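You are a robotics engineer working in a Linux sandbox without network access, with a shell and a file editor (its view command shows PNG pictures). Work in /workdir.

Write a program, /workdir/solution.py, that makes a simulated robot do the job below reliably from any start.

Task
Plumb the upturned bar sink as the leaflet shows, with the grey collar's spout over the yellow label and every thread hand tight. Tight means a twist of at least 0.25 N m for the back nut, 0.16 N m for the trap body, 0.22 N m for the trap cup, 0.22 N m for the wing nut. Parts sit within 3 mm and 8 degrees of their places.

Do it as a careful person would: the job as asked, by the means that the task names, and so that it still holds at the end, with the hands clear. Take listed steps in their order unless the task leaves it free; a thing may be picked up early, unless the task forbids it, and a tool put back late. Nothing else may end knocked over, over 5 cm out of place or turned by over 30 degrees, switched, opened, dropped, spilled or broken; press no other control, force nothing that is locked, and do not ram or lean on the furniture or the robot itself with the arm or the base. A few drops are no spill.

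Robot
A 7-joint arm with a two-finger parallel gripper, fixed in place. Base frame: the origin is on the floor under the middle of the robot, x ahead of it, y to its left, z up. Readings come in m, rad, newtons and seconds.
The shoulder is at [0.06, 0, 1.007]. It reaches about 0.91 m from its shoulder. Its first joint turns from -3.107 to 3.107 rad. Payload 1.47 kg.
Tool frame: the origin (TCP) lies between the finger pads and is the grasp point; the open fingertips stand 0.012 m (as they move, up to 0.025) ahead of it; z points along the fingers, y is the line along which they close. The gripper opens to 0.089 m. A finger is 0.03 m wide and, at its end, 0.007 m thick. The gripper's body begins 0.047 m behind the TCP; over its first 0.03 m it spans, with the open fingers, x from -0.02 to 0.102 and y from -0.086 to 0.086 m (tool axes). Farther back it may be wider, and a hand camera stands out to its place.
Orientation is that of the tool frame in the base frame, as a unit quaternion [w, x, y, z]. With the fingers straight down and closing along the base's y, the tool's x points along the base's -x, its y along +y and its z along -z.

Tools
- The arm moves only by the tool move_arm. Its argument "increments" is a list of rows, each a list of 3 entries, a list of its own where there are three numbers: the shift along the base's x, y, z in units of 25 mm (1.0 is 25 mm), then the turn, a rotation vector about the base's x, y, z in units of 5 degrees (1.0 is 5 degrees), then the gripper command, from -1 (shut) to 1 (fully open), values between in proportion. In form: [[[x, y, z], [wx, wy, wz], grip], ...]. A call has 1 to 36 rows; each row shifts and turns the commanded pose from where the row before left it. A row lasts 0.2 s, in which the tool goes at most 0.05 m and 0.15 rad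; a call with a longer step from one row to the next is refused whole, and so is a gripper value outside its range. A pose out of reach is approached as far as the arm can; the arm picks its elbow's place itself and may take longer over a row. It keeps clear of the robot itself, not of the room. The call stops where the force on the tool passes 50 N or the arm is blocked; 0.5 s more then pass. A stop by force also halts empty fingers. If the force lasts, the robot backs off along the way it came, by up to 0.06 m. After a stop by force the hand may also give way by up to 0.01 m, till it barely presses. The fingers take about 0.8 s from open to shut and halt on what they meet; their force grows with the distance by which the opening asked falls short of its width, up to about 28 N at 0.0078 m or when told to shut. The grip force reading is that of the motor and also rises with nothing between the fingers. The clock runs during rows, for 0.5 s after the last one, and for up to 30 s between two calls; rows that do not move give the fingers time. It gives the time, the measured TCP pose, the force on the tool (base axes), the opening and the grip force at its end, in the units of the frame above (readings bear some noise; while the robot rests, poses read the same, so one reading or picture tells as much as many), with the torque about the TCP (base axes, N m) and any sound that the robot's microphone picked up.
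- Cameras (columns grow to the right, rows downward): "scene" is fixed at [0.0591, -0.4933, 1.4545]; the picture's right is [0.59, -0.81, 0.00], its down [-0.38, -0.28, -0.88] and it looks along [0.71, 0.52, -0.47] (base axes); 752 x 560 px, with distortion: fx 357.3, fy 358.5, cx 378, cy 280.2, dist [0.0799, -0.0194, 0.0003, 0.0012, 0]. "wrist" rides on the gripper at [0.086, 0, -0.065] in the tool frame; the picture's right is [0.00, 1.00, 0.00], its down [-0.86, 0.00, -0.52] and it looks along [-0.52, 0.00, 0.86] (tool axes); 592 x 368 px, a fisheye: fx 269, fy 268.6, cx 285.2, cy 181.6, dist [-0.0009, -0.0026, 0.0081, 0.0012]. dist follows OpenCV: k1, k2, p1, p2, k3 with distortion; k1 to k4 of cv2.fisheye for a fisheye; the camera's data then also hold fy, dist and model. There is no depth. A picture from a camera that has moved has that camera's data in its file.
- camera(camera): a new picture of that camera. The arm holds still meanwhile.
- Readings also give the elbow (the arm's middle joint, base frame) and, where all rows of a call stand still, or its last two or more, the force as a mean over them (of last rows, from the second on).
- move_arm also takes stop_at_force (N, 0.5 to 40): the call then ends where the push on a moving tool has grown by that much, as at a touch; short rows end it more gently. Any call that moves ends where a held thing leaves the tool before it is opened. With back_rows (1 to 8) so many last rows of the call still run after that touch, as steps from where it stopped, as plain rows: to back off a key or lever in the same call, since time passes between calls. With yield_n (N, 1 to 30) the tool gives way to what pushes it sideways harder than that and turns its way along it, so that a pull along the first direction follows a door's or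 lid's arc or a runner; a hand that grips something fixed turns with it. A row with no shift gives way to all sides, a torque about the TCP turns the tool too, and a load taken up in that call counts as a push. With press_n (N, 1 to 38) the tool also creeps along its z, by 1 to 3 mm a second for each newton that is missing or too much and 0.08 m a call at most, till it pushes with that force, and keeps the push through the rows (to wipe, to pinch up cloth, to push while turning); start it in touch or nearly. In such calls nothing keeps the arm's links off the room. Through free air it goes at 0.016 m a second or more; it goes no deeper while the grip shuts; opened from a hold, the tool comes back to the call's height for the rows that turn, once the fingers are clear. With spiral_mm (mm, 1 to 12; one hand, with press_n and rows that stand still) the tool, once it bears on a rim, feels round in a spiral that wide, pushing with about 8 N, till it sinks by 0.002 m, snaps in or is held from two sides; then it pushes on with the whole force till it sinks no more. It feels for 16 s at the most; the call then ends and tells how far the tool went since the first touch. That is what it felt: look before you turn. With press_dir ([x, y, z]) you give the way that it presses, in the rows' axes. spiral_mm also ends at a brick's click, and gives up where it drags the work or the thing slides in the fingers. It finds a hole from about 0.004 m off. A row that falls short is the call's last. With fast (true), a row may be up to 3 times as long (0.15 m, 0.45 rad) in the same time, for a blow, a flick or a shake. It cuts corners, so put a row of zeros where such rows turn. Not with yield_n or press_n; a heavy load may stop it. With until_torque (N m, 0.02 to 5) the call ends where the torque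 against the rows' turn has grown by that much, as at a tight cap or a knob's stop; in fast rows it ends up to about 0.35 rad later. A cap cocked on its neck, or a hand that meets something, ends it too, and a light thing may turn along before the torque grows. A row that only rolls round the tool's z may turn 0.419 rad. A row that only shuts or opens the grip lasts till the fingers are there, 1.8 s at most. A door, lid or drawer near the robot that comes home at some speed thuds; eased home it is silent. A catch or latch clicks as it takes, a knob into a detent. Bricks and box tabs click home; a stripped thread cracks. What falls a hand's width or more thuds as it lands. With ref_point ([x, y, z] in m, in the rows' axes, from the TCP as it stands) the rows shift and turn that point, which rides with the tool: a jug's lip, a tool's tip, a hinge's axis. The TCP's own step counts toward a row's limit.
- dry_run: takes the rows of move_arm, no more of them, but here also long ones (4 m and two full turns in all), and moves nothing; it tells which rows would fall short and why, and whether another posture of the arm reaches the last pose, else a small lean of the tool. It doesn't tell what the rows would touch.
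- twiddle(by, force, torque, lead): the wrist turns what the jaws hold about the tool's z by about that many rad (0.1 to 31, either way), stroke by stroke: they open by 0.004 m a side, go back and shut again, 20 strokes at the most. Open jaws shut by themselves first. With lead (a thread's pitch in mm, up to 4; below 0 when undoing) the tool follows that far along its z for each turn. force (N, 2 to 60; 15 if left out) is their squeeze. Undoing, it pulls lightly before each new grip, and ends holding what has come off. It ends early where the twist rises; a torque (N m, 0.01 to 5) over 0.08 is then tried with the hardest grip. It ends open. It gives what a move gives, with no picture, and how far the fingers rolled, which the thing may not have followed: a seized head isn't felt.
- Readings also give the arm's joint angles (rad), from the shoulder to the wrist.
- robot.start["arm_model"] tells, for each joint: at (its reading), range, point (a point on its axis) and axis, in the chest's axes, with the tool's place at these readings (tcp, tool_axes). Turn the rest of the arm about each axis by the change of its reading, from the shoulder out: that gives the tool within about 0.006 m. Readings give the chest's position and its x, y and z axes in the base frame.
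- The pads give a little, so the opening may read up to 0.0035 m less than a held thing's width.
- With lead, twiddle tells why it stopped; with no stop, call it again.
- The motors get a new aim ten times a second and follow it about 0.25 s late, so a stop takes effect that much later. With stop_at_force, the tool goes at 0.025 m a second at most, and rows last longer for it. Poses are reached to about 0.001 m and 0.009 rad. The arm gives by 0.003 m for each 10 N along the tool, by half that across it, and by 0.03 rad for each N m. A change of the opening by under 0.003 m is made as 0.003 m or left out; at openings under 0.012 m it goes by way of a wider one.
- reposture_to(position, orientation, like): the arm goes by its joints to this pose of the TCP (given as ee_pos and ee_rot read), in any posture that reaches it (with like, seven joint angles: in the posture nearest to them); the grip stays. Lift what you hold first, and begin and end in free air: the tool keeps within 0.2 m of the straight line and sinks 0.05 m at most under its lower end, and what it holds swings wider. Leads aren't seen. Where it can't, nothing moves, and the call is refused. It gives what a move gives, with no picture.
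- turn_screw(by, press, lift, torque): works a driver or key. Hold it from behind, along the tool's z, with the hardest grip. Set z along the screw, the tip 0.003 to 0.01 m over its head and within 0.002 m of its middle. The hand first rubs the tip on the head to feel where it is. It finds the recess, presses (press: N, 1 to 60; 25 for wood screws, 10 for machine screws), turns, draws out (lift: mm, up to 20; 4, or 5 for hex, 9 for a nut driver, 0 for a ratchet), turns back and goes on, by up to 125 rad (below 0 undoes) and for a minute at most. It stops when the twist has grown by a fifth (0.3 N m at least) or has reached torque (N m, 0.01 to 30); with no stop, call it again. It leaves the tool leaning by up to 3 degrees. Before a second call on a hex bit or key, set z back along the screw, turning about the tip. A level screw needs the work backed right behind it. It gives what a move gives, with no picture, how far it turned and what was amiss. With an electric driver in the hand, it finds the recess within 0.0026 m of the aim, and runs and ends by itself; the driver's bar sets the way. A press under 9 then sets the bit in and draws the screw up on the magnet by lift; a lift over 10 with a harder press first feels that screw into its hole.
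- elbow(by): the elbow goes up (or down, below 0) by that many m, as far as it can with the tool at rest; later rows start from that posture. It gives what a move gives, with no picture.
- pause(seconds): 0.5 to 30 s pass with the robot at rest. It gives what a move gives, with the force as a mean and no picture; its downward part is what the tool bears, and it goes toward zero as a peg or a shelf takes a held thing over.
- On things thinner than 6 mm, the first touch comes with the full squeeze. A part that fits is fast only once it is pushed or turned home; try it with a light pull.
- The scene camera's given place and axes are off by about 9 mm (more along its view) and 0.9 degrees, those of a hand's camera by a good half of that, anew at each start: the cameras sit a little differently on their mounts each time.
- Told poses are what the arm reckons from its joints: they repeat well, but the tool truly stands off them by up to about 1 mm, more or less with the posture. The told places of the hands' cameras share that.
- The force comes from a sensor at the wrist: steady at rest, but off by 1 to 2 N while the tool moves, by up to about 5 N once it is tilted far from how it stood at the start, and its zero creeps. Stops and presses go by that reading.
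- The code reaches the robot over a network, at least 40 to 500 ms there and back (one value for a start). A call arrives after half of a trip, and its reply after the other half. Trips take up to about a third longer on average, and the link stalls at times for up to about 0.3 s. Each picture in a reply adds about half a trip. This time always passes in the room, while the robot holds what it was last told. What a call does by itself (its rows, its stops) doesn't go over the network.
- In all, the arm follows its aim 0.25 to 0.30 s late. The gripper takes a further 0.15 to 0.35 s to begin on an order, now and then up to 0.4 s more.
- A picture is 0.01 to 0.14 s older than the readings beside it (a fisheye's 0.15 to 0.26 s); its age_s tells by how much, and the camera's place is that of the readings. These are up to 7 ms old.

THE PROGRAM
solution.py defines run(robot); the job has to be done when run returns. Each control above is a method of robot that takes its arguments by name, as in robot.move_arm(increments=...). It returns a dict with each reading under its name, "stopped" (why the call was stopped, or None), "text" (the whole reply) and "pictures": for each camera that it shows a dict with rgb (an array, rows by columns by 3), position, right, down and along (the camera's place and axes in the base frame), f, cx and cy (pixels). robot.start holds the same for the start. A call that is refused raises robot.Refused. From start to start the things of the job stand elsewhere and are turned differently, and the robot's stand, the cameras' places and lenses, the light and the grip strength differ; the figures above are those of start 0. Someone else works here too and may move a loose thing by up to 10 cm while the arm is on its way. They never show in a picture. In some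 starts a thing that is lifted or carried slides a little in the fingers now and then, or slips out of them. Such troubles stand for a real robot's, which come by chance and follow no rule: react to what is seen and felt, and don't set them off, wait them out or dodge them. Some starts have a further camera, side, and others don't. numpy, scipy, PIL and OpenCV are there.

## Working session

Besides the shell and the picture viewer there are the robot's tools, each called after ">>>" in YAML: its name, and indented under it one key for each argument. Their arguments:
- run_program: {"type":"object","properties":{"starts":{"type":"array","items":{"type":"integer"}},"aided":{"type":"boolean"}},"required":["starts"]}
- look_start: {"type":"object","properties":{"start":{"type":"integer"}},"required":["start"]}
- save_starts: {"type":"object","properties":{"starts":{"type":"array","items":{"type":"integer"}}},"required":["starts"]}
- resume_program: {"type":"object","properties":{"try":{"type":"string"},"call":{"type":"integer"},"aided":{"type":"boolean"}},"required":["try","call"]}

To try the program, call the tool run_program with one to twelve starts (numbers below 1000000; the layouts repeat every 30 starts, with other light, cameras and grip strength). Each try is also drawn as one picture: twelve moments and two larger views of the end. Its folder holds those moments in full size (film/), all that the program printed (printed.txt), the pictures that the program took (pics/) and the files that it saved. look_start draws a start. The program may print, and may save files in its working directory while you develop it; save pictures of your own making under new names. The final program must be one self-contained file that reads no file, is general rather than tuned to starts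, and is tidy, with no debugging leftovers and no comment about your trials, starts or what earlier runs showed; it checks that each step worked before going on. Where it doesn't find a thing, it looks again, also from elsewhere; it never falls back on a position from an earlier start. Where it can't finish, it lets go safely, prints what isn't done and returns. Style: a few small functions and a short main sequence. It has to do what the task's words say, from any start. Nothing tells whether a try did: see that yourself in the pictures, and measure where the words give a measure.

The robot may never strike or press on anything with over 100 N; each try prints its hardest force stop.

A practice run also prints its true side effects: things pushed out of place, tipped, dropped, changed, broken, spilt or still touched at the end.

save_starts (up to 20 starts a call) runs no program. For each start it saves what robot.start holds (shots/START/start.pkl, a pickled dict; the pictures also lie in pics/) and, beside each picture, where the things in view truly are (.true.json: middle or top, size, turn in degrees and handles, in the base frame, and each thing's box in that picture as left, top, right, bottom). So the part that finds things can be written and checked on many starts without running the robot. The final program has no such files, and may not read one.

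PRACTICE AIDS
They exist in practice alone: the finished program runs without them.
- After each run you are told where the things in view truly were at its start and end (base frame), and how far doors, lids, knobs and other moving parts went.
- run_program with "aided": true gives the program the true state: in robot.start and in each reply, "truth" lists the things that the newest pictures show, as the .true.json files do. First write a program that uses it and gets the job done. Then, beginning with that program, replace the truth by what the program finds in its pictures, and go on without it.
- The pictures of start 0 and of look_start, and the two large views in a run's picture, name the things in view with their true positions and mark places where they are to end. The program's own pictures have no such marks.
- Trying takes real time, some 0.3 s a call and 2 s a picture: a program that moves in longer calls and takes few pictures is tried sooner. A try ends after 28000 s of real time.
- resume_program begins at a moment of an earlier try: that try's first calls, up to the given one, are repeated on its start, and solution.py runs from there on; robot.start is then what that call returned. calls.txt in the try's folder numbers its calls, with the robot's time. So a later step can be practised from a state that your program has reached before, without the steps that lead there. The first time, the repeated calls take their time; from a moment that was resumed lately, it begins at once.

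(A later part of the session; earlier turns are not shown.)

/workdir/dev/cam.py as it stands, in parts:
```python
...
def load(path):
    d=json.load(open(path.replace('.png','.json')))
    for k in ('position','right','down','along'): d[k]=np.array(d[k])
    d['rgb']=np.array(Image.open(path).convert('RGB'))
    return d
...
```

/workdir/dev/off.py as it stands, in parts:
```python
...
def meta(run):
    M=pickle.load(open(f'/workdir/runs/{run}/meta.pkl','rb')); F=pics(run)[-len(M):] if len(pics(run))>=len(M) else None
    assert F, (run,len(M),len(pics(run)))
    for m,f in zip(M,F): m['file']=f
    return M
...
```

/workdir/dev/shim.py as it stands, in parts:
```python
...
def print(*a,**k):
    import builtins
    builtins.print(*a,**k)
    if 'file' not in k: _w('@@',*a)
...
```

>>> run_program:
  starts: [351,339,349,337,343,340,347,338,352,330,331,332]
  aided: true

```text
start 351: the program ran to its end; ended at 1483 s after 847 calls; force stops 0; side effects: none; picture: runs/059_start351/film.png
truly, at the start (base frame, m): bar sink middle [0.623, 0.105, 0.818], turned 6.0 degrees; black gasket middle [0.513, 0.384, 0.758], turned -93.0 degrees; overflow collar middle [0.723, 0.516, 0.749], turned 148.0 degrees; black gasket middle [0.509, 0.308, 0.758], turned -93.0 degrees; dip tube middle [0.841, -0.117, 0.777], turned -134.0 degrees; red seal middle [0.589, 0.38, 0.758], turned -93.0 degrees; blue washer middle [0.585, 0.304, 0.758], turned -93.0 degrees; clamp disc middle [0.49, -0.174, 0.744], turned 163.0 degrees; back nut middle [0.687, 0.385, 0.746], turned -69.0 degrees; trap body middle [0.594, -0.142, 0.765], turned -100.0 degrees; trap cup middle [0.627, -0.315, 0.768], turned 64.0 degrees; wing nut middle [0.686, -0.076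, 0.75], turned 173.0 degrees
truly, at the end (base frame, m): bar sink middle [0.623, 0.105, 0.818], turned 6.0 degrees; black gasket middle [0.589, 0.101, 0.865], turned 166.0 degrees; overflow collar middle [0.574, 0.1, 0.854], turned 5.0 degrees; black gasket middle [0.588, 0.101, 0.842], turned 171.0 degrees; red seal middle [0.589, 0.101, 0.942], turned 126.0 degrees; clamp disc middle [0.732, 0.117, 0.752], turned -162.0 degrees; back nut middle [0.588, 0.101, 0.874], turned -90.0 degrees; trap body middle [0.601, 0.11, 0.919], turned -56.0 degrees; trap cup middle [0.588, 0.101, 0.973], turned 159.0 degrees; wing nut middle [0.732, 0.117, 0.767], turned -159.0 degrees
All parts are fitted.

start 339: the program ran to its end; ended at 1338 s after 800 calls; force stops 0; side effects: none; picture: runs/059_start339/film.png
truly, at the start (base frame, m): bar sink middle [0.489, 0.124, 0.818], turned 1.0 degrees; black gasket middle [0.427, 0.387, 0.758], turned -90.0 degrees; overflow collar middle [0.69, 0.356, 0.749], turned 37.0 degrees; black gasket middle [0.427, 0.311, 0.758], turned -90.0 degrees; dip tube middle [0.654, -0.179, 0.777], turned -134.0 degrees; red seal middle [0.503, 0.387, 0.758], turned -90.0 degrees; blue washer middle [0.503, 0.311, 0.758], turned -90.0 degrees; clamp disc middle [0.499, -0.304, 0.744], turned -172.0 degrees; back nut middle [0.389, 0.504, 0.746], turned -68.0 degrees; trap body middle [0.467, -0.108, 0.765], turned -56.0 degrees; trap cup middle [0.608, -0.064, 0.768], turned -152.0 degrees; wing nut middle [0.385, -0.252, 0.75], turned -75.0 degrees; seal rest middle [0.465, 0.349, 0.748], turned -90.0 degrees
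truly, at the end (base frame, m): bar sink middle [0.49, 0.123, 0.818], turned 1.0 degrees; black gasket middle [0.455, 0.123, 0.865], turned 138.0 degrees; overflow collar middle [0.442, 0.122, 0.854], turned 1.0 degrees; black gasket middle [0.454, 0.123, 0.842], turned 143.0 degrees; red seal middle [0.456, 0.122, 0.942], turned 131.0 degrees; clamp disc middle [0.599, 0.125, 0.752], turned -135.0 degrees; back nut middle [0.455, 0.122, 0.874], turned -174.0 degrees; trap body middle [0.453, 0.138, 0.919], turned 6.0 degrees; trap cup middle [0.455, 0.122, 0.973], turned -40.0 degrees; wing nut middle [0.6, 0.125, 0.767], turned 31.0 degrees; seal rest middle [0.465, 0.349, 0.748], turned -90.0 degrees
back nut: it is not where it was seen
All parts are fitted.

start 349: the program ran to its end; ended at 1680 s after 933 calls; force stops 0; side effects: none; picture: runs/059_start349/film.png
truly, at the start (base frame, m): bar sink middle [0.556, 0.165, 0.818], turned 3.0 degrees; black gasket middle [0.543, 0.462, 0.758], turned -103.0 degrees; overflow collar middle [0.748, 0.383, 0.749], turned 107.0 degrees; black gasket middle [0.526, 0.388, 0.758], turned -103.0 degrees; dip tube middle [0.473, -0.053, 0.777], turned -123.0 degrees; red seal middle [0.617, 0.445, 0.758], turned -103.0 degrees; blue washer middle [0.6, 0.371, 0.758], turned -103.0 degrees; clamp disc middle [0.675, -0.066, 0.744], turned 127.0 degrees; back nut middle [0.553, 0.577, 0.746], turned -157.0 degrees; trap body middle [0.448, -0.159, 0.765], turned -151.0 degrees; trap cup middle [0.76, -0.086, 0.768], turned -109.0 degrees; wing nut middle [0.734, -0.208, 0.75], turned 2.0 degrees
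truly, at the end (base frame, m): bar sink middle [0.556, 0.165, 0.818], turned 3.0 degrees; black gasket middle [0.521, 0.164, 0.865], turned 141.0 degrees; overflow collar middle [0.508, 0.163, 0.854], turned 3.0 degrees; black gasket middle [0.522, 0.164, 0.842], turned 136.0 degrees; dip tube middle [0.522, 0.164, 0.944], turned -34.0 degrees; red seal middle [0.52, 0.164, 0.942], turned 137.0 degrees; clamp disc middle [0.665, 0.171, 0.752], turned 137.0 degrees; back nut middle [0.521, 0.164, 0.874], turned 39.0 degrees; trap body middle [0.535, 0.171, 0.919], turned -64.0 degrees; trap cup middle [0.521, 0.164, 0.973], turned 50.0 degrees; wing nut middle [0.666, 0.171, 0.767], turned 8.0 degrees
overflow collar: the fingers did not close on it
trap cup: a move was stopped (the held thing left the tool; the commanded pose is now the measured one)
All parts are fitted.

start 337: the program ran to its end; ended at 1625 s after 903 calls; force stops 0; side effects: none; picture: runs/059_start337/film.png
truly, at the start (base frame, m): bar sink middle [0.546, 0.181, 0.818], turned -2.0 degrees; black gasket middle [0.395, 0.435, 0.758], turned -92.0 degrees; overflow collar middle [0.615, 0.513, 0.749], turned -114.0 degrees; black gasket middle [0.393, 0.359, 0.758], turned -92.0 degrees; dip tube middle [0.502, -0.013, 0.777], turned -2.0 degrees; red seal middle [0.471, 0.433, 0.758], turned -92.0 degrees; blue washer middle [0.469, 0.357, 0.758], turned -92.0 degrees; clamp disc middle [0.345, 0.07, 0.744], turned 172.0 degrees; back nut middle [0.489, 0.544, 0.746], turned 178.0 degrees; trap body middle [0.493, -0.112, 0.765], turned 169.0 degrees; trap cup middle [0.586, -0.245, 0.768], turned 27.0 degrees; wing nut middle [0.697, -0.092, 0.75],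 turned -59.0 degrees; seal rest middle [0.432, 0.396, 0.748], turned -92.0 degrees
truly, at the end (base frame, m): bar sink middle [0.545, 0.181, 0.818], turned -2.0 degrees; black gasket middle [0.51, 0.183, 0.865], turned 169.0 degrees; overflow collar middle [0.496, 0.183, 0.854], turned -3.0 degrees; black gasket middle [0.511, 0.182, 0.842], turned 175.0 degrees; dip tube middle [0.51, 0.183, 0.944], turned 69.0 degrees; clamp disc middle [0.655, 0.178, 0.752], turned 180.0 degrees; back nut middle [0.51, 0.182, 0.874], turned 78.0 degrees; trap body middle [0.51, 0.198, 0.919], turned 1.0 degrees; trap cup middle [0.51, 0.182, 0.973], turned 127.0 degrees; wing nut middle [0.655, 0.177, 0.767], turned 9.0 degrees; seal rest middle [0.432, 0.396, 0.748], turned -92.0 degrees
trap body: the lift was stopped (stopped in row 4: the held thing left the tool; the commanded pose is now the measured one)
trap body: the fingers met something on the way down
dip tube: the lift was stopped (stopped in row 3: the held thing left the tool; the commanded pose is now the measured one)
All parts are fitted.

start 343: the program ran to its end; ended at 1495 s after 821 calls; force stops 0; side effects: none; picture: runs/059_start343/film.png
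truly, at the start (base frame, m): bar sink middle [0.495, 0.162, 0.818], turned -7.0 degrees; black gasket middle [0.516, 0.444, 0.758], turned -102.0 degrees; overflow collar middle [0.721, 0.333, 0.749], turned 113.0 degrees; black gasket middle [0.5, 0.369, 0.758], turned -102.0 degrees; dip tube middle [0.519, -0.238, 0.777], turned -22.0 degrees; red seal middle [0.59, 0.428, 0.758], turned -102.0 degrees; blue washer middle [0.574, 0.354, 0.758], turned -102.0 degrees; clamp disc middle [0.705, -0.193, 0.744], turned 42.0 degrees; back nut middle [0.503, 0.574, 0.746], turned 108.0 degrees; trap body middle [0.552, -0.14, 0.765], turned 14.0 degrees; trap cup middle [0.721, -0.026, 0.768], turned -16.0 degrees; wing nut middle [0.373, -0.08, 0.75], turned 27.0 degrees
truly, at the end (base frame, m): bar sink middle [0.495, 0.161, 0.818], turned -7.0 degrees; black gasket middle [0.461, 0.165, 0.865], turned 132.0 degrees; overflow collar middle [0.446, 0.168, 0.854], turned -8.0 degrees; black gasket middle [0.461, 0.165, 0.842], turned 141.0 degrees; red seal middle [0.459, 0.166, 0.942], turned 131.0 degrees; clamp disc middle [0.604, 0.147, 0.752], turned 51.0 degrees; back nut middle [0.46, 0.165, 0.874], turned -52.0 degrees; trap body middle [0.46, 0.181, 0.919], turned 0.0 degrees; trap cup middle [0.46, 0.165, 0.973], turned 100.0 degrees; wing nut middle [0.604, 0.148, 0.767], turned 7.0 degrees
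back nut: it is not where it was seen
All parts are fitted.

start 340: the program ran to its end; ended at 1524 s after 749 calls; force stops 0; side effects: none; picture: runs/059_start340/film.png
truly, at the start (base frame, m): bar sink middle [0.498, 0.193, 0.818], turned 179.0 degrees; black gasket middle [0.379, 0.477, 0.758], turned -96.0 degrees; overflow collar middle [0.583, 0.412, 0.749], turned -154.0 degrees; black gasket middle [0.371, 0.401, 0.758], turned -96.0 degrees; dip tube middle [0.611, -0.004, 0.777], turned 110.0 degrees; red seal middle [0.454, 0.469, 0.758], turned -96.0 degrees; blue washer middle [0.447, 0.393, 0.758], turned -96.0 degrees; clamp disc middle [0.585, -0.087, 0.744], turned 107.0 degrees; back nut middle [0.651, 0.513, 0.746], turned -156.0 degrees; trap body middle [0.32, -0.007, 0.765], turned -24.0 degrees; trap cup middle [0.351, -0.127, 0.768], turned 167.0 degrees; wing nut middle [0.637, -0.177, 0.75], turned -49.0 degrees; seal rest middle [0.413, 0.435, 0.748], turned -96.0 degrees
truly, at the end (base frame, m): bar sink middle [0.495, 0.199, 0.818], turned 179.0 degrees; black gasket middle [0.53, 0.199, 0.865], turned 174.0 degrees; overflow collar middle [0.545, 0.198, 0.854], turned 178.0 degrees; black gasket middle [0.531, 0.199, 0.842], turned 172.0 degrees; red seal middle [0.531, 0.199, 0.942], turned 131.0 degrees; clamp disc middle [0.385, 0.201, 0.752], turned -100.0 degrees; back nut middle [0.53, 0.199, 0.874], turned 174.0 degrees; trap body middle [0.532, 0.183, 0.919], turned -176.0 degrees; trap cup middle [0.53, 0.199, 0.973], turned -123.0 degrees; wing nut middle [0.385, 0.2, 0.767], turned 10.0 degrees; waste leaflet middle [0.839, 0.082, 0.873], turned -109.0 degrees
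All parts are fitted.

start 347: the program ran to its end; ended at 1280 s after 759 calls; force stops 0; side effects: none; picture: runs/059_start347/film.png
truly, at the start (base frame, m): bar sink middle [0.52, 0.091, 0.818], turned -180.0 degrees; black gasket middle [0.338, 0.356, 0.758], turned -87.0 degrees; overflow collar middle [0.407, 0.509, 0.749], turned -159.0 degrees; black gasket middle [0.342, 0.28, 0.758], turned -87.0 degrees; dip tube middle [0.544, -0.208, 0.777], turned 106.0 degrees; red seal middle [0.414, 0.36, 0.758], turned -87.0 degrees; blue washer middle [0.418, 0.284, 0.758], turned -87.0 degrees; clamp disc middle [0.354, -0.148, 0.744], turned 142.0 degrees; back nut middle [0.618, 0.477, 0.746], turned -169.0 degrees; trap body middle [0.699, -0.186, 0.765], turned -106.0 degrees; trap cup middle [0.499, -0.1, 0.768], turned -21.0 degrees; wing nut middle [0.421, -0.149, 0.75], turned 157.0 degrees; seal rest middle [0.378, 0.32, 0.748], turned -87.0 degrees
truly, at the end (base frame, m): bar sink middle [0.525, 0.088, 0.818], turned 178.0 degrees; black gasket middle [0.56, 0.088, 0.842], turned 163.0 degrees; overflow collar middle [0.575, 0.086, 0.854], turned 177.0 degrees; black gasket middle [0.561, 0.087, 0.865], turned 162.0 degrees; dip tube middle [0.561, 0.087, 0.944], turned -157.0 degrees; red seal middle [0.562, 0.087, 0.942], turned 160.0 degrees; blue washer middle [0.415, 0.091, 0.746], turned -5.0 degrees; clamp disc middle [0.415, 0.091, 0.752], turned -14.0 degrees; back nut middle [0.56, 0.087, 0.874], turned 26.0 degrees; trap body middle [0.545, 0.084, 0.919], turned 101.0 degrees; trap cup middle [0.56, 0.087, 0.973], turned 60.0 degrees; wing nut middle [0.415, 0.091, 0.767], turned -161.0 degrees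; waste leaflet middle [0.858, 0.174, 0.873], turned -108.0 degrees
All parts are fitted.

start 338: the program ran to its end; ended at 1643 s after 847 calls; force stops 0; side effects: none; picture: runs/059_start338/film.png
truly, at the start (base frame, m): bar sink middle [0.454, 0.063, 0.818], turned -167.0 degrees; black gasket middle [0.376, 0.346, 0.758], turned -73.0 degrees; overflow collar middle [0.632, 0.299, 0.749], turned 40.0 degrees; black gasket middle [0.399, 0.273, 0.758], turned -73.0 degrees; dip tube middle [0.696, -0.173, 0.777], turned -43.0 degrees; red seal middle [0.449, 0.369, 0.758], turned -73.0 degrees; blue washer middle [0.471, 0.296, 0.758], turned -73.0 degrees; clamp disc middle [0.679, 0.008, 0.744], turned -151.0 degrees; back nut middle [0.715, 0.448, 0.746], turned -3.0 degrees; trap body middle [0.458, -0.172, 0.765], turned -108.0 degrees; trap cup middle [0.574, -0.154, 0.768], turned 168.0 degrees; wing nut middle [0.535, -0.288, 0.75], turned 146.0 degrees
truly, at the end (base frame, m): bar sink middle [0.454, 0.064, 0.818], turned -168.0 degrees; black gasket middle [0.488, 0.072, 0.865], turned 178.0 degrees; overflow collar middle [0.502, 0.075, 0.854], turned -168.0 degrees; black gasket middle [0.489, 0.072, 0.842], turned -168.0 degrees; red seal middle [0.489, 0.071, 0.942], turned 142.0 degrees; clamp disc middle [0.347, 0.04, 0.752], turned 53.0 degrees; back nut middle [0.488, 0.071, 0.874], turned 138.0 degrees; trap body middle [0.492, 0.056, 0.919], turned -164.0 degrees; trap cup middle [0.488, 0.071, 0.973], turned -75.0 degrees; wing nut middle [0.346, 0.04, 0.767], turned -147.0 degrees
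back nut: the fingers did not close on it
All parts are fitted.

start 352: the program ran to its end; ended at 1800 s after 964 calls; force stops 0; side effects: none; picture: runs/059_start352/film.png
truly, at the start (base frame, m): bar sink middle [0.615, 0.149, 0.818], turned 166.0 degrees; black gasket middle [0.523, 0.425, 0.758], turned -52.0 degrees; overflow collar middle [0.738, 0.363, 0.749], turned 84.0 degrees; black gasket middle [0.57, 0.365, 0.758], turned -52.0 degrees; dip tube middle [0.505, -0.224, 0.777], turned -34.0 degrees; red seal middle [0.583, 0.471, 0.758], turned -52.0 degrees; blue washer middle [0.63, 0.411, 0.758], turned -52.0 degrees; clamp disc middle [0.691, -0.238, 0.744], turned 16.0 degrees; back nut middle [0.769, 0.479, 0.746], turned 179.0 degrees; trap body middle [0.665, -0.114, 0.765], turned -29.0 degrees; trap cup middle [0.513, -0.079, 0.768], turned 55.0 degrees; wing nut middle [0.555, -0.17, 0.75], turned 16.0 degrees
truly, at the end (base frame, m): bar sink middle [0.613, 0.149, 0.818], turned 166.0 degrees; black gasket middle [0.648, 0.141, 0.865], turned -157.0 degrees; overflow collar middle [0.661, 0.137, 0.854], turned 165.0 degrees; black gasket middle [0.646, 0.141, 0.842], turned -141.0 degrees; red seal middle [0.647, 0.141, 0.942], turned -144.0 degrees; clamp disc middle [0.507, 0.175, 0.752], turned -157.0 degrees; back nut middle [0.647, 0.141, 0.874], turned -80.0 degrees; trap body middle [0.645, 0.125, 0.919], turned 172.0 degrees; trap cup middle [0.647, 0.141, 0.973], turned 105.0 degrees; wing nut middle [0.507, 0.175, 0.767], turned -2.0 degrees
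overflow collar: the lift was stopped (stopped in row 1: the held thing left the tool; the commanded pose is now the measured one)
overflow collar: the hand did not get through (stopped in row 1: the held thing left the tool; the commanded pose is now the measured one)
red seal: the hand did not get through (stopped in row 4: the held thing left the tool; the commanded pose is now the measured one)
red seal: the hand did not get through (stopped in row 1: the held thing left the tool; the commanded pose is now the measured one)
All parts are fitted.

start 330: the program ran to its end; ended at 1819 s after 986 calls; force stops 0; side effects: none; picture: runs/059_start330/film.png
truly, at the start (base frame, m): bar sink middle [0.669, 0.109, 0.818], turned 85.0 degrees; black gasket middle [0.462, 0.439, 0.758], turned -86.0 degrees; overflow collar middle [0.688, 0.331, 0.749], turned -160.0 degrees; black gasket middle [0.467, 0.363, 0.758], turned -86.0 degrees; dip tube middle [0.599, -0.135, 0.777], turned 4.0 degrees; red seal middle [0.537, 0.445, 0.758], turned -86.0 degrees; blue washer middle [0.543, 0.369, 0.758], turned -86.0 degrees; clamp disc middle [0.66, -0.232, 0.744], turned -144.0 degrees; back nut middle [0.677, 0.454, 0.746], turned 168.0 degrees; trap body middle [0.706, -0.113, 0.765], turned 11.0 degrees; trap cup middle [0.507, -0.146, 0.768], turned 95.0 degrees; wing nut middle [0.483, -0.233, 0.75], turned 23.0 degrees
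truly, at the end (base frame, m): bar sink middle [0.67, 0.109, 0.818], turned 85.0 degrees; black gasket middle [0.668, 0.074, 0.865], turned 160.0 degrees; overflow collar middle [0.666, 0.06, 0.854], turned 83.0 degrees; black gasket middle [0.668, 0.074, 0.842], turned 169.0 degrees; dip tube middle [0.667, 0.074, 0.944], turned 83.0 degrees; red seal middle [0.667, 0.075, 0.942], turned 143.0 degrees; clamp disc middle [0.68, 0.218, 0.752], turned -16.0 degrees; back nut middle [0.667, 0.074, 0.874], turned 42.0 degrees; trap body middle [0.651, 0.075, 0.919], turned 87.0 degrees; trap cup middle [0.667, 0.074, 0.973], turned 142.0 degrees; wing nut middle [0.679, 0.218, 0.767], turned -88.0 degrees
wing nut: the fingers did not close on it
trap body: a move was stopped (the held thing left the tool; the commanded pose is now the measured one)
red seal: a move was stopped (the held thing left the tool; the commanded pose is now the measured one)
All parts are fitted.

start 331: the program ran to its end; ended at 1794 s after 882 calls; force stops 0; side effects: none; picture: runs/059_start331/film.png
truly, at the start (base frame, m): bar sink middle [0.474, 0.238, 0.818], turned -89.0 degrees; black gasket middle [0.402, 0.537, 0.758], turned -91.0 degrees; overflow collar middle [0.52, 0.653, 0.749], turned -38.0 degrees; black gasket middle [0.4, 0.461, 0.758], turned -91.0 degrees; dip tube middle [0.329, 0.042, 0.777], turned -28.0 degrees; red seal middle [0.478, 0.535, 0.758], turned -91.0 degrees; blue washer middle [0.476, 0.459, 0.758], turned -91.0 degrees; clamp disc middle [0.608, -0.094, 0.744], turned -147.0 degrees; back nut middle [0.41, 0.627, 0.746], turned -99.0 degrees; trap body middle [0.653, 0.155, 0.765], turned -93.0 degrees; trap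 cup middle [0.782, 0.008, 0.768], turned 150.0 degrees; wing nut middle [0.479, -0.048, 0.75], turned 82.0 degrees
truly, at the end (base frame, m): bar sink middle [0.474, 0.238, 0.818], turned -89.0 degrees; black gasket middle [0.474, 0.273, 0.865], turned -32.0 degrees; overflow collar middle [0.475, 0.287, 0.854], turned -97.0 degrees; black gasket middle [0.473, 0.273, 0.842], turned 146.0 degrees; dip tube middle [0.474, 0.273, 0.944], turned 26.0 degrees; red seal middle [0.473, 0.273, 0.942], turned 141.0 degrees; blue washer middle [0.476, 0.128, 0.746], turned 80.0 degrees; clamp disc middle [0.476, 0.128, 0.752], turned 135.0 degrees; back nut middle [0.473, 0.273, 0.874], turned -95.0 degrees; trap body middle [0.489, 0.275, 0.919], turned -82.0 degrees; trap cup middle [0.473, 0.273, 0.973], turned -164.0 degrees; wing nut middle [0.475, 0.128, 0.767], turned -75.0 degrees; seal rest middle [0.439, 0.498, 0.748], turned -91.0 degrees
upper black gasket: it sits askew in the fingers
upper black gasket: it slipped out of the fingers
All parts are fitted.

start 332: the program ran to its end; ended at 1627 s after 817 calls; force stops 0; side effects: none; picture: runs/059_start332/film.png
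truly, at the start (base frame, m): bar sink middle [0.501, 0.09, 0.818], turned 87.0 degrees; black gasket middle [0.408, 0.419, 0.758], turned -102.0 degrees; overflow collar middle [0.541, 0.532, 0.749], turned -22.0 degrees; black gasket middle [0.392, 0.345, 0.758], turned -102.0 degrees; dip tube middle [0.334, -0.092, 0.777], turned 163.0 degrees; red seal middle [0.482, 0.404, 0.758], turned -102.0 degrees; blue washer middle [0.467, 0.329, 0.758], turned -102.0 degrees; clamp disc middle [0.392, -0.16, 0.744], turned 9.0 degrees; back nut middle [0.575, 0.403, 0.746], turned -177.0 degrees; trap body middle [0.495, -0.285, 0.765], turned -48.0 degrees; trap cup middle [0.498, -0.154, 0.768], turned 141.0 degrees; wing nut middle [0.329, 0.22, 0.75], turned 54.0 degrees; seal rest middle [0.437, 0.374, 0.748], turned -102.0 degrees
truly, at the end (base frame, m): bar sink middle [0.502, 0.09, 0.818], turned 87.0 degrees; black gasket middle [0.5, 0.056, 0.865], turned 158.0 degrees; overflow collar middle [0.498, 0.042, 0.854], turned 86.0 degrees; black gasket middle [0.5, 0.055, 0.842], turned 152.0 degrees; dip tube middle [0.5, 0.056, 0.944], turned -145.0 degrees; red seal middle [0.501, 0.056, 0.942], turned 112.0 degrees; blue washer middle [0.508, 0.2, 0.746], turned -96.0 degrees; clamp disc middle [0.508, 0.2, 0.752], turned 122.0 degrees; back nut middle [0.5, 0.055, 0.874], turned 78.0 degrees; trap body middle [0.484, 0.056, 0.919], turned 87.0 degrees; trap cup middle [0.5, 0.055, 0.973], turned -135.0 degrees; wing nut middle [0.508, 0.2, 0.767], turned -74.0 degrees; waste leaflet middle [0.772, 0.156, 0.873], turned -94.0 degrees
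overflow collar: it is not where it was seen
All parts are fitted.
```

```bash
cd /workdir; for s in 351 349 347; do awk '/fitted back nut/{on=1} /fitted trap body/{print; exit} on' runs/059_start$s/log.txt | grep "stroke\|lower\|fitted\|^[0-9]* [0-9.]* roll\|## plan" | grep -v "settle\|round_strokes mov" | cut -c1-190 | sed 's/tighten>round_strokes>//'; echo; done
```

```text
## fitted back nut  bar sink [0.623, 0.105, 0.818] 6.0 0 | back nut [0.588, 0.101, 0.874] -90.0 0 t=923.9 n=540
545 934.1 roll mov [0.5881, 0.1001, 1.0604] y0.19 t0 j0.01 F[-1.0, 0.9, -0.4] T-0.01 o0.0696 g0.0 
547 936.4 roll mov [0.5879, 0.1009, 1.0598] y2.29 t0 j-2.07 F[-1.0, 0.4, -0.6] T0.0 o0.0696 g0.1 
549 937.5 roll mov [0.5881, 0.1004, 1.0599] y2.29 t0 j-2.06 F[-0.8, 0.2, -0.5] T0.0 o0.0696 g0.0 
## plan trap body share=0.59 shift=[-1.43, -0.23, 2.0] at [0.6031 0.0504 0.9388] yaw -169.7 ERR [ 0.3 -1.8 -2.2] 0.3 tilt 0
603 1042.5 lower>feel mov [0.5875, 0.1047, 0.9799] y1.93 t0 j-1.73 F[-1.2, 0.2, -0.5] T-0.01 o0.0445 g26.9 STOP stopped in row 8: the force on the tool changed by as much as was asked; the c
604 1044.8 lower mov press_n [0.5873, 0.1053, 0.9797] y1.93 t0 j-1.72 F[-2.6, 0.6, 3.7] T-0.03 o0.0445 g27.5 
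605 1048.2 lower mov press_n spiral_mm [0.5867, 0.1044, 0.9746] y1.94 t1 j-1.74 F[-1.4, 0.4, 0.3] T-0.01 o0.0445 g27.2 STOP stopped in row 3: it sank and bears again, or is held from two sid
606 1050.8 roll mov press_n [0.5889, 0.1031, 0.9742] y0.73 t1 j-0.54 F[0.1, -2.0, 2.2] T0.01 o0.0445 g27.3 
613 1059.2 grip mov [0.5381, 0.0941, 1.0277] y0.20 t0 j-0.00 F[-0.9, 0.6, -0.8] T0.0 o0.0576 g0.0 
614 1061.4 roll mov [0.5378, 0.0946, 1.0276] y3.10 t0 j-2.90 F[-0.8, 0.4, -1.0] T-0.01 o0.0576 g0.0 
617 1067.2 grip mov [0.5872, 0.1007, 0.9731] y3.09 t0 j-2.90 F[-1.5, 0.7, -0.2] T-0.01 o0.0445 g25.0 
618 1072.6 stroke>roll mov [0.5876, 0.1005, 0.971] y-2.71 t0 j2.82 F[-0.9, 0.3, -0.8] T-0.02 o0.0445 g25.1 
## stroke trap body turned=7.0 twist=-0.02
619 1074.3 grip mov [0.5876, 0.1005, 0.971] y-2.71 t0 j2.82 F[-1.0, 1.0, -0.9] T-0.02 o0.0589 g0.0 
620 1077.9 roll mov [0.5873, 0.1009, 0.9708] y3.02 t0 j-2.82 F[-0.7, 0.5, -0.9] T-0.01 o0.0589 g0.1 
623 1081.5 grip mov [0.5874, 0.1008, 0.9709] y3.01 t0 j-2.81 F[-0.5, 1.9, -0.4] T0.0 o0.0445 g24.8 
624 1086.7 stroke>roll mov [0.5875, 0.1006, 0.9688] y-2.71 t0 j2.81 F[-0.6, 0.0, -0.6] T-0.02 o0.044 g24.2 
625 1087.8 stroke>roll mov [0.5875, 0.1006, 0.9687] y-2.78 t0 j2.88 F[-0.6, 0.5, -0.3] T0.02 o0.044 g24.3 
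## stroke trap body turned=12.8 twist=0.03
626 1089.4 grip mov [0.5875, 0.1006, 0.9687] y-2.78 t0 j2.88 F[-0.9, 0.6, -0.7] T0.0 o0.0584 g0.0 
627 1093.1 roll mov [0.5869, 0.101, 0.9688] y3.00 t0 j-2.81 F[-1.2, 0.8, -0.7] T0.0 o0.0584 g0.1 
630 1096.6 grip mov [0.5874, 0.1008, 0.9689] y3.00 t0 j-2.80 F[-0.7, 1.5, -0.5] T0.0 o0.0445 g25.4 
631 1100.5 stroke>roll mov [0.5883, 0.1003, 0.9674] y-0.81 t0 j0.96 F[2.3, 1.4, -0.2] T0.01 o0.0445 g25.5 
632 1107.1 stroke>roll mov [0.5877, 0.1005, 0.9669] y-2.75 t0 j2.85 F[-0.8, 0.4, 0.0] T0.02 o0.0445 g25.4 
## stroke trap body turned=18.54 twist=0.02
633 1109.2 grip mov [0.5877, 0.1005, 0.9669] y-2.75 t0 j2.85 F[-0.8, 0.8, 0.0] T-0.01 o0.0584 g0.1 
634 1112.8 roll mov [0.588, 0.1006, 0.967] y3.00 t0 j-2.80 F[-0.6, 0.8, -0.4] T-0.02 o0.0584 g0.1 
640 1119.4 grip mov [0.5875, 0.1007, 0.9668] y3.00 t0 j-2.79 F[-0.3, 1.8, -0.2] T0.0 o0.0445 g25.2 
641 1126.0 stroke>roll mov [0.5878, 0.1013, 0.9666] y1.88 t0 j-1.70 F[-0.5, 1.1, -0.5] T-0.1 o0.044 g25.7 STOP stopped in row 18: the torque grew by the amount asked; t
642 1127.2 stroke>roll mov [0.5879, 0.1013, 0.9666] y1.86 t0 j-1.68 F[-0.9, 0.7, -0.3] T0.1 o0.044 g25.0 
643 1128.5 stroke>roll mov [0.5879, 0.1013, 0.9666] y1.83 t0 j-1.65 F[-0.8, 0.6, -0.5] T0.1 o0.044 g25.1 
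644 1129.8 stroke>roll mov [0.5879, 0.1014, 0.9666] y1.80 t0 j-1.62 F[-0.6, 0.1, -0.8] T0.11 o0.044 g25.1 
645 1131.0 stroke>roll mov [0.5879, 0.1014, 0.9666] y1.77 t0 j-1.59 F[-0.9, 0.1, -0.3] T0.14 o0.044 g24.8 
646 1132.3 stroke>roll mov [0.5879, 0.1014, 0.9665] y1.74 t0 j-1.56 F[-0.4, 0.3, -0.9] T0.14 o0.044 g24.9 
647 1133.5 stroke>roll mov [0.5879, 0.1015, 0.9665] y1.71 t0 j-1.53 F[-0.7, 0.8, -0.4] T0.16 o0.044 g25.4 
648 1134.8 stroke>roll mov [0.588, 0.1015, 0.9666] y1.68 t0 j-1.50 F[-0.5, 0.3, -0.1] T0.16 o0.044 g24.5 
649 1136.0 stroke>roll mov [0.588, 0.1016, 0.9666] y1.65 t0 j-1.47 F[-0.6, 0.6, -0.4] T0.18 o0.0435 g23.2 
650 1137.3 stroke>roll mov [0.588, 0.1016, 0.9666] y1.62 t0 j-1.44 F[-0.9, 0.5, -0.6] T0.19 o0.0435 g23.1 
651 1138.6 stroke>roll mov [0.5881, 0.1016, 0.9666] y1.59 t0 j-1.41 F[-0.6, 0.6, -0.5] T0.2 o0.0435 g23.5 
652 1139.8 stroke>roll mov [0.5881, 0.1016, 0.9666] y1.57 t0 j-1.39 F[-0.5, 0.5, -0.4] T0.24 o0.0435 g22.9 
## stroke trap body turned=19.98 twist=0.26
653 1141.5 grip mov [0.5881, 0.1016, 0.9666] y1.56 t0 j-1.38 F[-0.8, 0.7, -0.5] T0.0 o0.0579 g0.1 
## fitted trap body  bar sink [0.623, 0.105, 0.818] 6.0 0 | trap body [0.599, 0.112, 0.92] -46.0 0 t=1141.5 n=654

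## fitted back nut  bar sink [0.556, 0.165, 0.818] 3.0 0 | back nut [0.521, 0.163, 0.874] 39.0 0 t=1052.0 n=602
607 1062.7 roll mov [0.5215, 0.1621, 1.06] y0.34 t0 j-0.00 F[0.8, -0.1, -0.3] T0.01 o0.0692 g0.2 
609 1064.9 roll mov [0.5215, 0.162, 1.0599] y2.44 t0 j-2.10 F[1.0, 0.1, -0.3] T0.01 o0.0692 g0.2 
611 1066.1 roll mov [0.5215, 0.1619, 1.0599] y2.44 t0 j-2.10 F[1.4, -0.1, -0.3] T0.01 o0.0692 g0.1 
## plan trap body share=0.66 shift=[-1.15, 0.22, 2.0] at [0.5334 0.1122 0.9386] yaw -173.0 ERR [ 0.4 -1.9 -1.4] 0.0 tilt 0
663 1173.5 lower>feel mov [0.5203, 0.1685, 0.9799] y1.82 t0 j-1.45 F[0.9, 0.0, -0.1] T-0.01 o0.0444 g23.2 STOP stopped in row 8: the force on the tool changed by as much as was asked; the co
664 1175.9 lower mov press_n [0.5204, 0.1687, 0.9799] y1.81 t0 j-1.44 F[-0.3, -0.2, 3.0] T-0.01 o0.0444 g23.3 
665 1181.8 lower mov press_n spiral_mm [0.521, 0.1686, 0.9745] y1.82 t0 j-1.46 F[1.4, -0.2, -0.3] T0.01 o0.0444 g22.9 STOP stopped in row 3: it sank and bears again, or is held from two side
666 1184.5 roll mov press_n [0.5232, 0.1659, 0.9739] y0.62 t0 j-0.26 F[2.5, -3.8, 3.4] T0.04 o0.0444 g22.7 
673 1193.0 grip mov [0.4735, 0.1497, 1.0275] y0.35 t0 j-0.00 F[1.0, -0.2, -0.4] T0.02 o0.0576 g0.1 
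674 1195.4 roll mov [0.4738, 0.1501, 1.0271] y-3.04 t0 j-2.88 F[1.2, -0.1, -0.3] T0.0 o0.0576 g0.0 
677 1201.6 grip mov [0.5203, 0.1623, 0.9727] y-3.03 t0 j-2.92 F[1.2, -0.3, 0.1] T0.01 o0.0444 g21.1 
678 1207.5 stroke>roll mov [0.5202, 0.1619, 0.9706] y-2.55 t0 j2.88 F[1.0, -1.0, -0.5] T0.01 o0.0444 g20.9 
## stroke trap body turned=7.0 twist=0.0
679 1209.3 grip mov [0.5203, 0.1619, 0.9706] y-2.55 t0 j2.88 F[1.1, -0.2, -0.4] T0.01 o0.0588 g0.0 
680 1213.0 roll mov [0.5202, 0.1625, 0.9702] y-3.05 t0 j-2.89 F[1.2, 0.0, -0.5] T0.01 o0.0588 g0.0 
683 1216.6 grip mov [0.5204, 0.162, 0.9702] y-3.06 t0 j-2.89 F[1.3, -1.1, -0.1] T0.01 o0.044 g20.9 
684 1222.6 stroke>roll mov [0.5204, 0.1621, 0.9683] y-2.56 t0 j2.89 F[1.4, -0.8, -0.2] T0.04 o0.044 g20.7 
## stroke trap body turned=12.79 twist=0.04
685 1224.7 grip mov [0.5204, 0.1621, 0.9683] y-2.56 t0 j2.89 F[1.2, 0.2, -0.2] T0.01 o0.0584 g0.1 
686 1228.5 roll mov [0.5205, 0.163, 0.9684] y-3.05 t0 j-2.90 F[1.3, -0.2, -0.4] T0.01 o0.0584 g0.1 
689 1232.3 grip mov [0.5207, 0.1623, 0.9685] y-3.05 t0 j-2.89 F[1.3, -0.2, -0.2] T-0.01 o0.0436 g20.7 
690 1236.2 stroke>roll mov [0.5213, 0.1622, 0.9669] y-0.58 t0 j0.92 F[4.2, 1.5, -0.5] T0.03 o0.0436 g20.3 
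691 1243.2 stroke>roll mov [0.5209, 0.1622, 0.9663] y-2.55 t0 j2.88 F[1.4, -0.1, -0.3] T0.03 o0.0436 g20.9 
## stroke trap body turned=18.57 twist=0.03
692 1245.1 grip mov [0.5209, 0.1622, 0.9663] y-2.55 t0 j2.88 F[1.2, -0.1, -0.3] T0.0 o0.058 g0.1 
693 1248.8 roll mov [0.5205, 0.1623, 0.9667] y-3.04 t0 j-2.89 F[1.6, -0.2, -0.3] T0.01 o0.058 g0.0 
696 1252.7 grip mov [0.5206, 0.1623, 0.9667] y-3.05 t0 j-2.89 F[1.6, -0.2, -0.1] T0.02 o0.0436 g20.5 
697 1258.3 stroke>roll mov [0.5208, 0.1627, 0.9663] y2.15 t0 j-1.80 F[1.2, 0.2, 0.2] T-0.05 o0.0436 g21.2 STOP stopped in row 18: the torque grew by the amount asked; t
698 1259.6 stroke>roll mov [0.5208, 0.1627, 0.9663] y2.13 t0 j-1.78 F[1.4, 0.2, 0.1] T0.11 o0.0436 g22.0 
699 1261.0 stroke>roll mov [0.5208, 0.1627, 0.9663] y2.10 t0 j-1.75 F[1.3, 0.2, 0.2] T0.14 o0.0436 g21.1 
700 1262.3 stroke>roll mov [0.5207, 0.1628, 0.9661] y2.07 t0 j-1.72 F[1.1, -0.4, -0.2] T0.16 o0.0436 g21.3 
701 1263.6 stroke>roll mov [0.5207, 0.1628, 0.9661] y2.04 t0 j-1.69 F[1.4, -0.3, -0.2] T0.17 o0.0436 g21.5 
702 1265.0 stroke>roll mov [0.5208, 0.1628, 0.9661] y2.01 t0 j-1.66 F[1.5, -0.4, 0.0] T0.18 o0.0436 g21.1 
703 1266.3 stroke>roll mov [0.5208, 0.1628, 0.9661] y1.98 t0 j-1.63 F[1.3, -0.3, -0.2] T0.2 o0.0436 g21.2 
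704 1267.7 stroke>roll mov [0.5208, 0.1628, 0.9661] y1.95 t0 j-1.61 F[1.8, -0.2, -0.4] T0.22 o0.0436 g20.9 
705 1269.0 stroke>roll mov [0.5208, 0.1628, 0.9661] y1.92 t0 j-1.57 F[1.3, -0.1, -0.3] T0.25 o0.0436 g21.1 
706 1270.3 stroke>roll mov [0.5208, 0.1628, 0.9661] y1.90 t0 j-1.55 F[1.1, 0.0, -0.2] T0.27 o0.0436 g20.7 
## stroke trap body turned=19.91 twist=0.26
707 1272.1 grip mov [0.5208, 0.1628, 0.9661] y1.89 t0 j-1.54 F[0.9, 0.0, -0.4] T0.01 o0.058 g0.0 
## fitted trap body  bar sink [0.555, 0.165, 0.818] 3.0 0 | trap body [0.534, 0.172, 0.92] -56.0 0 t=1272.1 n=708

## fitted back nut  bar sink [0.52, 0.091, 0.818] -180.0 0 | back nut [0.555, 0.092, 0.874] 27.0 0 t=771.6 n=481
486 781.4 roll mov [0.5548, 0.0917, 1.0601] y0.19 t0 j-0.01 F[0.8, 0.6, 0.1] T-0.01 o0.0688 g0.1 
488 783.3 roll mov [0.5544, 0.0915, 1.0597] y2.28 t0 j-2.10 F[0.8, 0.6, -0.1] T-0.02 o0.0688 g0.0 
490 784.2 roll mov [0.5545, 0.0918, 1.0599] y2.28 t0 j-2.09 F[0.9, 0.8, 0.1] T-0.01 o0.0688 g0.0 
## plan trap body share=0.57 shift=[-1.29, -0.28, 2.0] at [0.5458 0.1409 0.9389] yaw 4.7 ERR [ 0.2  0.9 -2.1] -0.3 tilt 0
547 897.2 lower>feel mov [0.5562, 0.0845, 0.9799] y-1.42 t0 j1.59 F[0.8, 0.7, 0.6] T-0.01 o0.0444 g27.7 STOP stopped in row 8: the force on the tool changed by as much as was asked; the comm
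548 899.4 lower mov press_n [0.5563, 0.0844, 0.9799] y-1.42 t0 j1.59 F[-0.5, 0.3, 3.8] T0.01 o0.0444 g27.8 
549 916.4 lower mov press_n spiral_mm [0.5541, 0.0803, 0.9751] y-1.47 t1 j1.63 F[1.5, 2.2, 8.4] T0.0 o0.0444 g26.6  the tool went since the first touch: [-0.0022, -0.0043, -0.0049]
550 920.2 roll mov press_n [0.5521, 0.0841, 0.977] y-2.65 t1 j2.81 F[-1.7, 4.5, 3.2] T0.07 o0.0444 g26.4 
557 930.5 grip mov [0.5059, 0.0738, 1.0279] y0.16 t0 j0.00 F[0.7, 0.6, 0.5] T0.0 o0.0573 g0.0 
558 932.7 roll mov [0.5058, 0.0738, 1.0276] y3.07 t0 j-2.90 F[0.6, 0.6, 0.3] T0.0 o0.0573 g0.1 
561 938.1 grip mov [0.5597, 0.0909, 0.9736] y3.07 t0 j-2.89 F[1.5, 3.4, 1.0] T0.0 o0.0439 g24.8 
562 944.7 stroke>roll mov [0.5624, 0.0864, 0.9715] y-2.73 t0 j2.88 F[6.4, -0.7, 0.3] T0.05 o0.0437 g24.0 
## stroke trap body turned=7.0 twist=0.05
563 946.8 grip mov [0.5625, 0.0863, 0.9715] y-2.74 t0 j2.88 F[0.6, 0.7, 0.2] T0.0 o0.058 g0.2 
564 950.4 roll mov [0.5593, 0.0893, 0.9714] y3.05 t0 j-2.87 F[0.5, 0.7, 0.6] T-0.01 o0.058 g0.0 
571 957.9 grip mov [0.5595, 0.0846, 0.9716] y3.05 t0 j-2.87 F[-1.3, -3.8, 2.1] T0.0 o0.0437 g24.6 
572 963.9 stroke>roll mov [0.5607, 0.0872, 0.9694] y-2.72 t0 j2.88 F[3.0, -2.0, 2.0] T0.04 o0.0437 g25.1 
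## stroke trap body turned=12.77 twist=0.04
573 966.0 grip mov [0.5607, 0.0872, 0.9694] y-2.72 t0 j2.88 F[0.6, 0.7, 0.4] T-0.01 o0.0589 g0.1 
574 969.6 roll mov [0.5593, 0.0888, 0.9684] y3.07 t0 j-2.88 F[0.5, 0.8, 0.4] T0.0 o0.0589 g0.2 
577 973.0 grip mov [0.5597, 0.0866, 0.969] y3.06 t0 j-2.87 F[0.3, -2.3, 1.6] T-0.01 o0.0437 g25.1 
578 976.8 stroke>roll mov [0.5594, 0.0866, 0.9677] y-0.77 t0 j0.94 F[-0.7, -2.8, 2.3] T0.04 o0.0437 g25.0 
579 983.6 stroke>roll mov [0.5599, 0.0866, 0.9669] y-2.74 t0 j2.89 F[1.8, -1.8, 0.4] T0.03 o0.0437 g25.0 
## stroke trap body turned=18.56 twist=0.03
580 985.3 grip mov [0.5593, 0.0882, 0.9669] y-2.74 t0 j2.90 F[0.7, 0.8, 0.3] T-0.01 o0.0589 g0.1 
581 988.9 roll mov [0.5597, 0.0887, 0.9671] y3.06 t0 j-2.87 F[0.9, 1.0, 0.5] T0.0 o0.0589 g0.1 
584 992.1 grip mov [0.56, 0.0864, 0.9676] y3.06 t0 j-2.87 F[0.3, -2.0, 1.4] T-0.02 o0.0437 g25.1 
585 998.5 stroke>roll mov [0.5596, 0.0861, 0.9672] y1.92 t0 j-1.74 F[0.7, 0.2, 0.5] T-0.09 o0.0437 g25.1 STOP stopped in row 20: the torque grew by the amount asked; th
586 999.8 stroke>roll mov [0.5596, 0.0861, 0.9672] y1.90 t0 j-1.71 F[0.8, 0.3, 0.5] T0.11 o0.0437 g24.7 
587 1001.0 stroke>roll mov [0.5596, 0.0861, 0.9672] y1.87 t0 j-1.68 F[0.7, 0.5, 0.4] T0.12 o0.0437 g25.0 
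588 1002.2 stroke>roll mov [0.5596, 0.0861, 0.9672] y1.83 t0 j-1.65 F[0.7, 0.7, 0.5] T0.14 o0.0437 g24.9 
589 1003.4 stroke>roll mov [0.5596, 0.0861, 0.9672] y1.80 t0 j-1.62 F[0.6, 0.6, 0.4] T0.17 o0.0437 g25.2 
590 1004.6 stroke>roll mov [0.5596, 0.0861, 0.9672] y1.78 t0 j-1.60 F[0.6, 0.6, 0.3] T0.17 o0.0437 g25.0 
591 1005.8 stroke>roll mov [0.5596, 0.0861, 0.9672] y1.75 t0 j-1.57 F[0.6, 0.6, 0.5] T0.2 o0.0437 g25.3 
592 1007.0 stroke>roll mov [0.5596, 0.0861, 0.9672] y1.72 t0 j-1.54 F[0.6, 0.5, 0.4] T0.21 o0.0437 g25.1 
593 1008.3 stroke>roll mov [0.5596, 0.086, 0.9672] y1.69 t0 j-1.51 F[0.6, 0.6, 0.5] T0.23 o0.0437 g25.8 
594 1009.5 stroke>roll mov [0.5596, 0.086, 0.9672] y1.66 t0 j-1.48 F[0.6, 0.6, 0.4] T0.25 o0.0437 g25.2 
595 1010.7 stroke>roll mov [0.5596, 0.086, 0.9671] y1.63 t0 j-1.45 F[0.5, 0.5, 0.5] T0.27 o0.0437 g25.1 
## stroke trap body turned=19.99 twist=0.27
596 1012.5 grip mov [0.5596, 0.086, 0.9671] y1.62 t0 j-1.44 F[0.5, 0.8, 0.4] T0.0 o0.058 g0.1 
## fitted trap body  bar sink [0.525, 0.088, 0.818] 178.0 0 | trap body [0.544, 0.082, 0.92] 107.0 0 t=1012.5 n=597
```

```bash
cd /workdir; python3 - <<'E'
import pickle
M=pickle.load(open('runs/059_start331/meta.pkl','rb')); last=None
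for m in M:
    t={x['name']:x for x in m['truth']}
    if 'overflow collar' in t and 'bar sink' in t:
        v=(t['overflow collar']['yaw'],t['bar sink']['yaw'],t['overflow collar']['centre'][2])
        if v!=last: print(m['n'],m['who'],v,[(x['centre'],x['tilt']) for x in m['truth'] if x['name']=='black gasket'])
        last=v
E
grep -n "^@@\|## spout\|## locate upper\|## fitted" runs/059_start331/log.txt | cut -c1-220
```

```text
3 survey (-38.0, -89.0, 0.749) [([0.402, 0.537, 0.758], 0), ([0.4, 0.461, 0.758], 0)]
343 pick_up>pick_up>hover (72.0, -89.0, 0.749) [([0.402, 0.537, 0.758], 0), ([0.473, 0.272, 0.842], 0)]
358 line_up>sight_post (-89.0, -89.0, 0.95) [([0.402, 0.537, 0.758], 0), ([0.473, 0.272, 0.842], 0)]
366 look_again>sight_post (-89.0, -89.0, 0.854) [([0.402, 0.537, 0.758], 0), ([0.473, 0.272, 0.842], 0)]
375 note (-95.0, -89.0, 0.854) [([0.402, 0.537, 0.758], 0), ([0.473, 0.273, 0.842], 0)]
584 note (-97.0, -89.0, 0.854) [([0.474, 0.273, 0.865], 0), ([0.473, 0.273, 0.842], 0)]
102:## fitted blue washer  bar sink [0.474, 0.238, 0.818] -89.0 0 | blue washer [0.476, 0.127, 0.746] 80.0 0 t=148.2 n=78
155:## fitted clamp disc  bar sink [0.474, 0.238, 0.818] -89.0 0 | clamp disc [0.476, 0.128, 0.752] 135.0 0 t=228.8 n=119
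319:## fitted wing nut  bar sink [0.474, 0.237, 0.818] -89.0 0 | wing nut [0.476, 0.127, 0.767] -75.0 0 t=503.5 n=258
371:## fitted lower black gasket  bar sink [0.474, 0.237, 0.818] -89.0 0 | black gasket [0.402, 0.537, 0.758] -91.0 0 | black gasket [0.473, 0.272, 0.842] 147.0 0 t=579.3 n=297
458:## spout overflow collar share=0.49 off=-0.8 at [0.4728 0.273  0.845 ] yaw 90.0 ERR [-0.5  1.  -0. ] -1.0 tilt 0
464:## fitted overflow collar  bar sink [0.474, 0.238, 0.818] -89.0 0 | overflow collar [0.474, 0.286, 0.854] -95.0 0 t=746.0 n=375
472:## locate upper black gasket score=0.63 share=0.59 slant=0.0 form=0 all=[[0.63, 0.59]] at [0.4019 0.5372 0.756 ] yaw 0.0 ERR [-0.1  0.2  0.5] 91.0 tilt 0
491:@@ upper black gasket: it sits askew in the fingers
502:@@ upper black gasket: it slipped out of the fingers
535:## locate upper black gasket score=0.63 share=0.74 slant=0.0 form=0 all=[[0.63, 0.74]] at [0.6265 0.0181 0.74  ] yaw 0.0 ERR [0.5 1.1 0.5] 165.0 tilt 0
542:## locate upper black gasket score=0.65 share=0.7 slant=0.0 form=0 all=[[0.65, 0.7]] at [0.6265 0.0179 0.74  ] yaw 0.0 ERR [0.5 0.9 0.5] 165.0 tilt 0
583:## fitted upper black gasket  bar sink [0.474, 0.238, 0.818] -89.0 0 | black gasket [0.474, 0.273, 0.865] -28.0 0 | black gasket [0.473, 0.273, 0.842] 147.0 0 t=914.9 n=463
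722:## fitted back nut  bar sink [0.474, 0.238, 0.818] -89.0 0 | back nut [0.474, 0.273, 0.874] -95.0 0 t=1159.2 n=584
844:## fitted trap body  bar sink [0.474, 0.237, 0.818] -89.0 0 | trap body [0.488, 0.276, 0.92] -75.0 0 t=1393.4 n=688
899:## fitted red seal  bar sink [0.474, 0.237, 0.818] -89.0 0 | red seal [0.473, 0.272, 0.943] 152.0 0 t=1475.8 n=730
956:## fitted dip tube  bar sink [0.474, 0.237, 0.818] -89.0 0 | dip tube [0.474, 0.273, 0.944] 29.0 0 t=1561.7 n=776
1079:## fitted trap cup  bar sink [0.474, 0.238, 0.818] -89.0 0 | trap cup [0.473, 0.273, 0.973] -164.0 0 t=1791.1 n=881
1081:@@ All parts are fitted.
```

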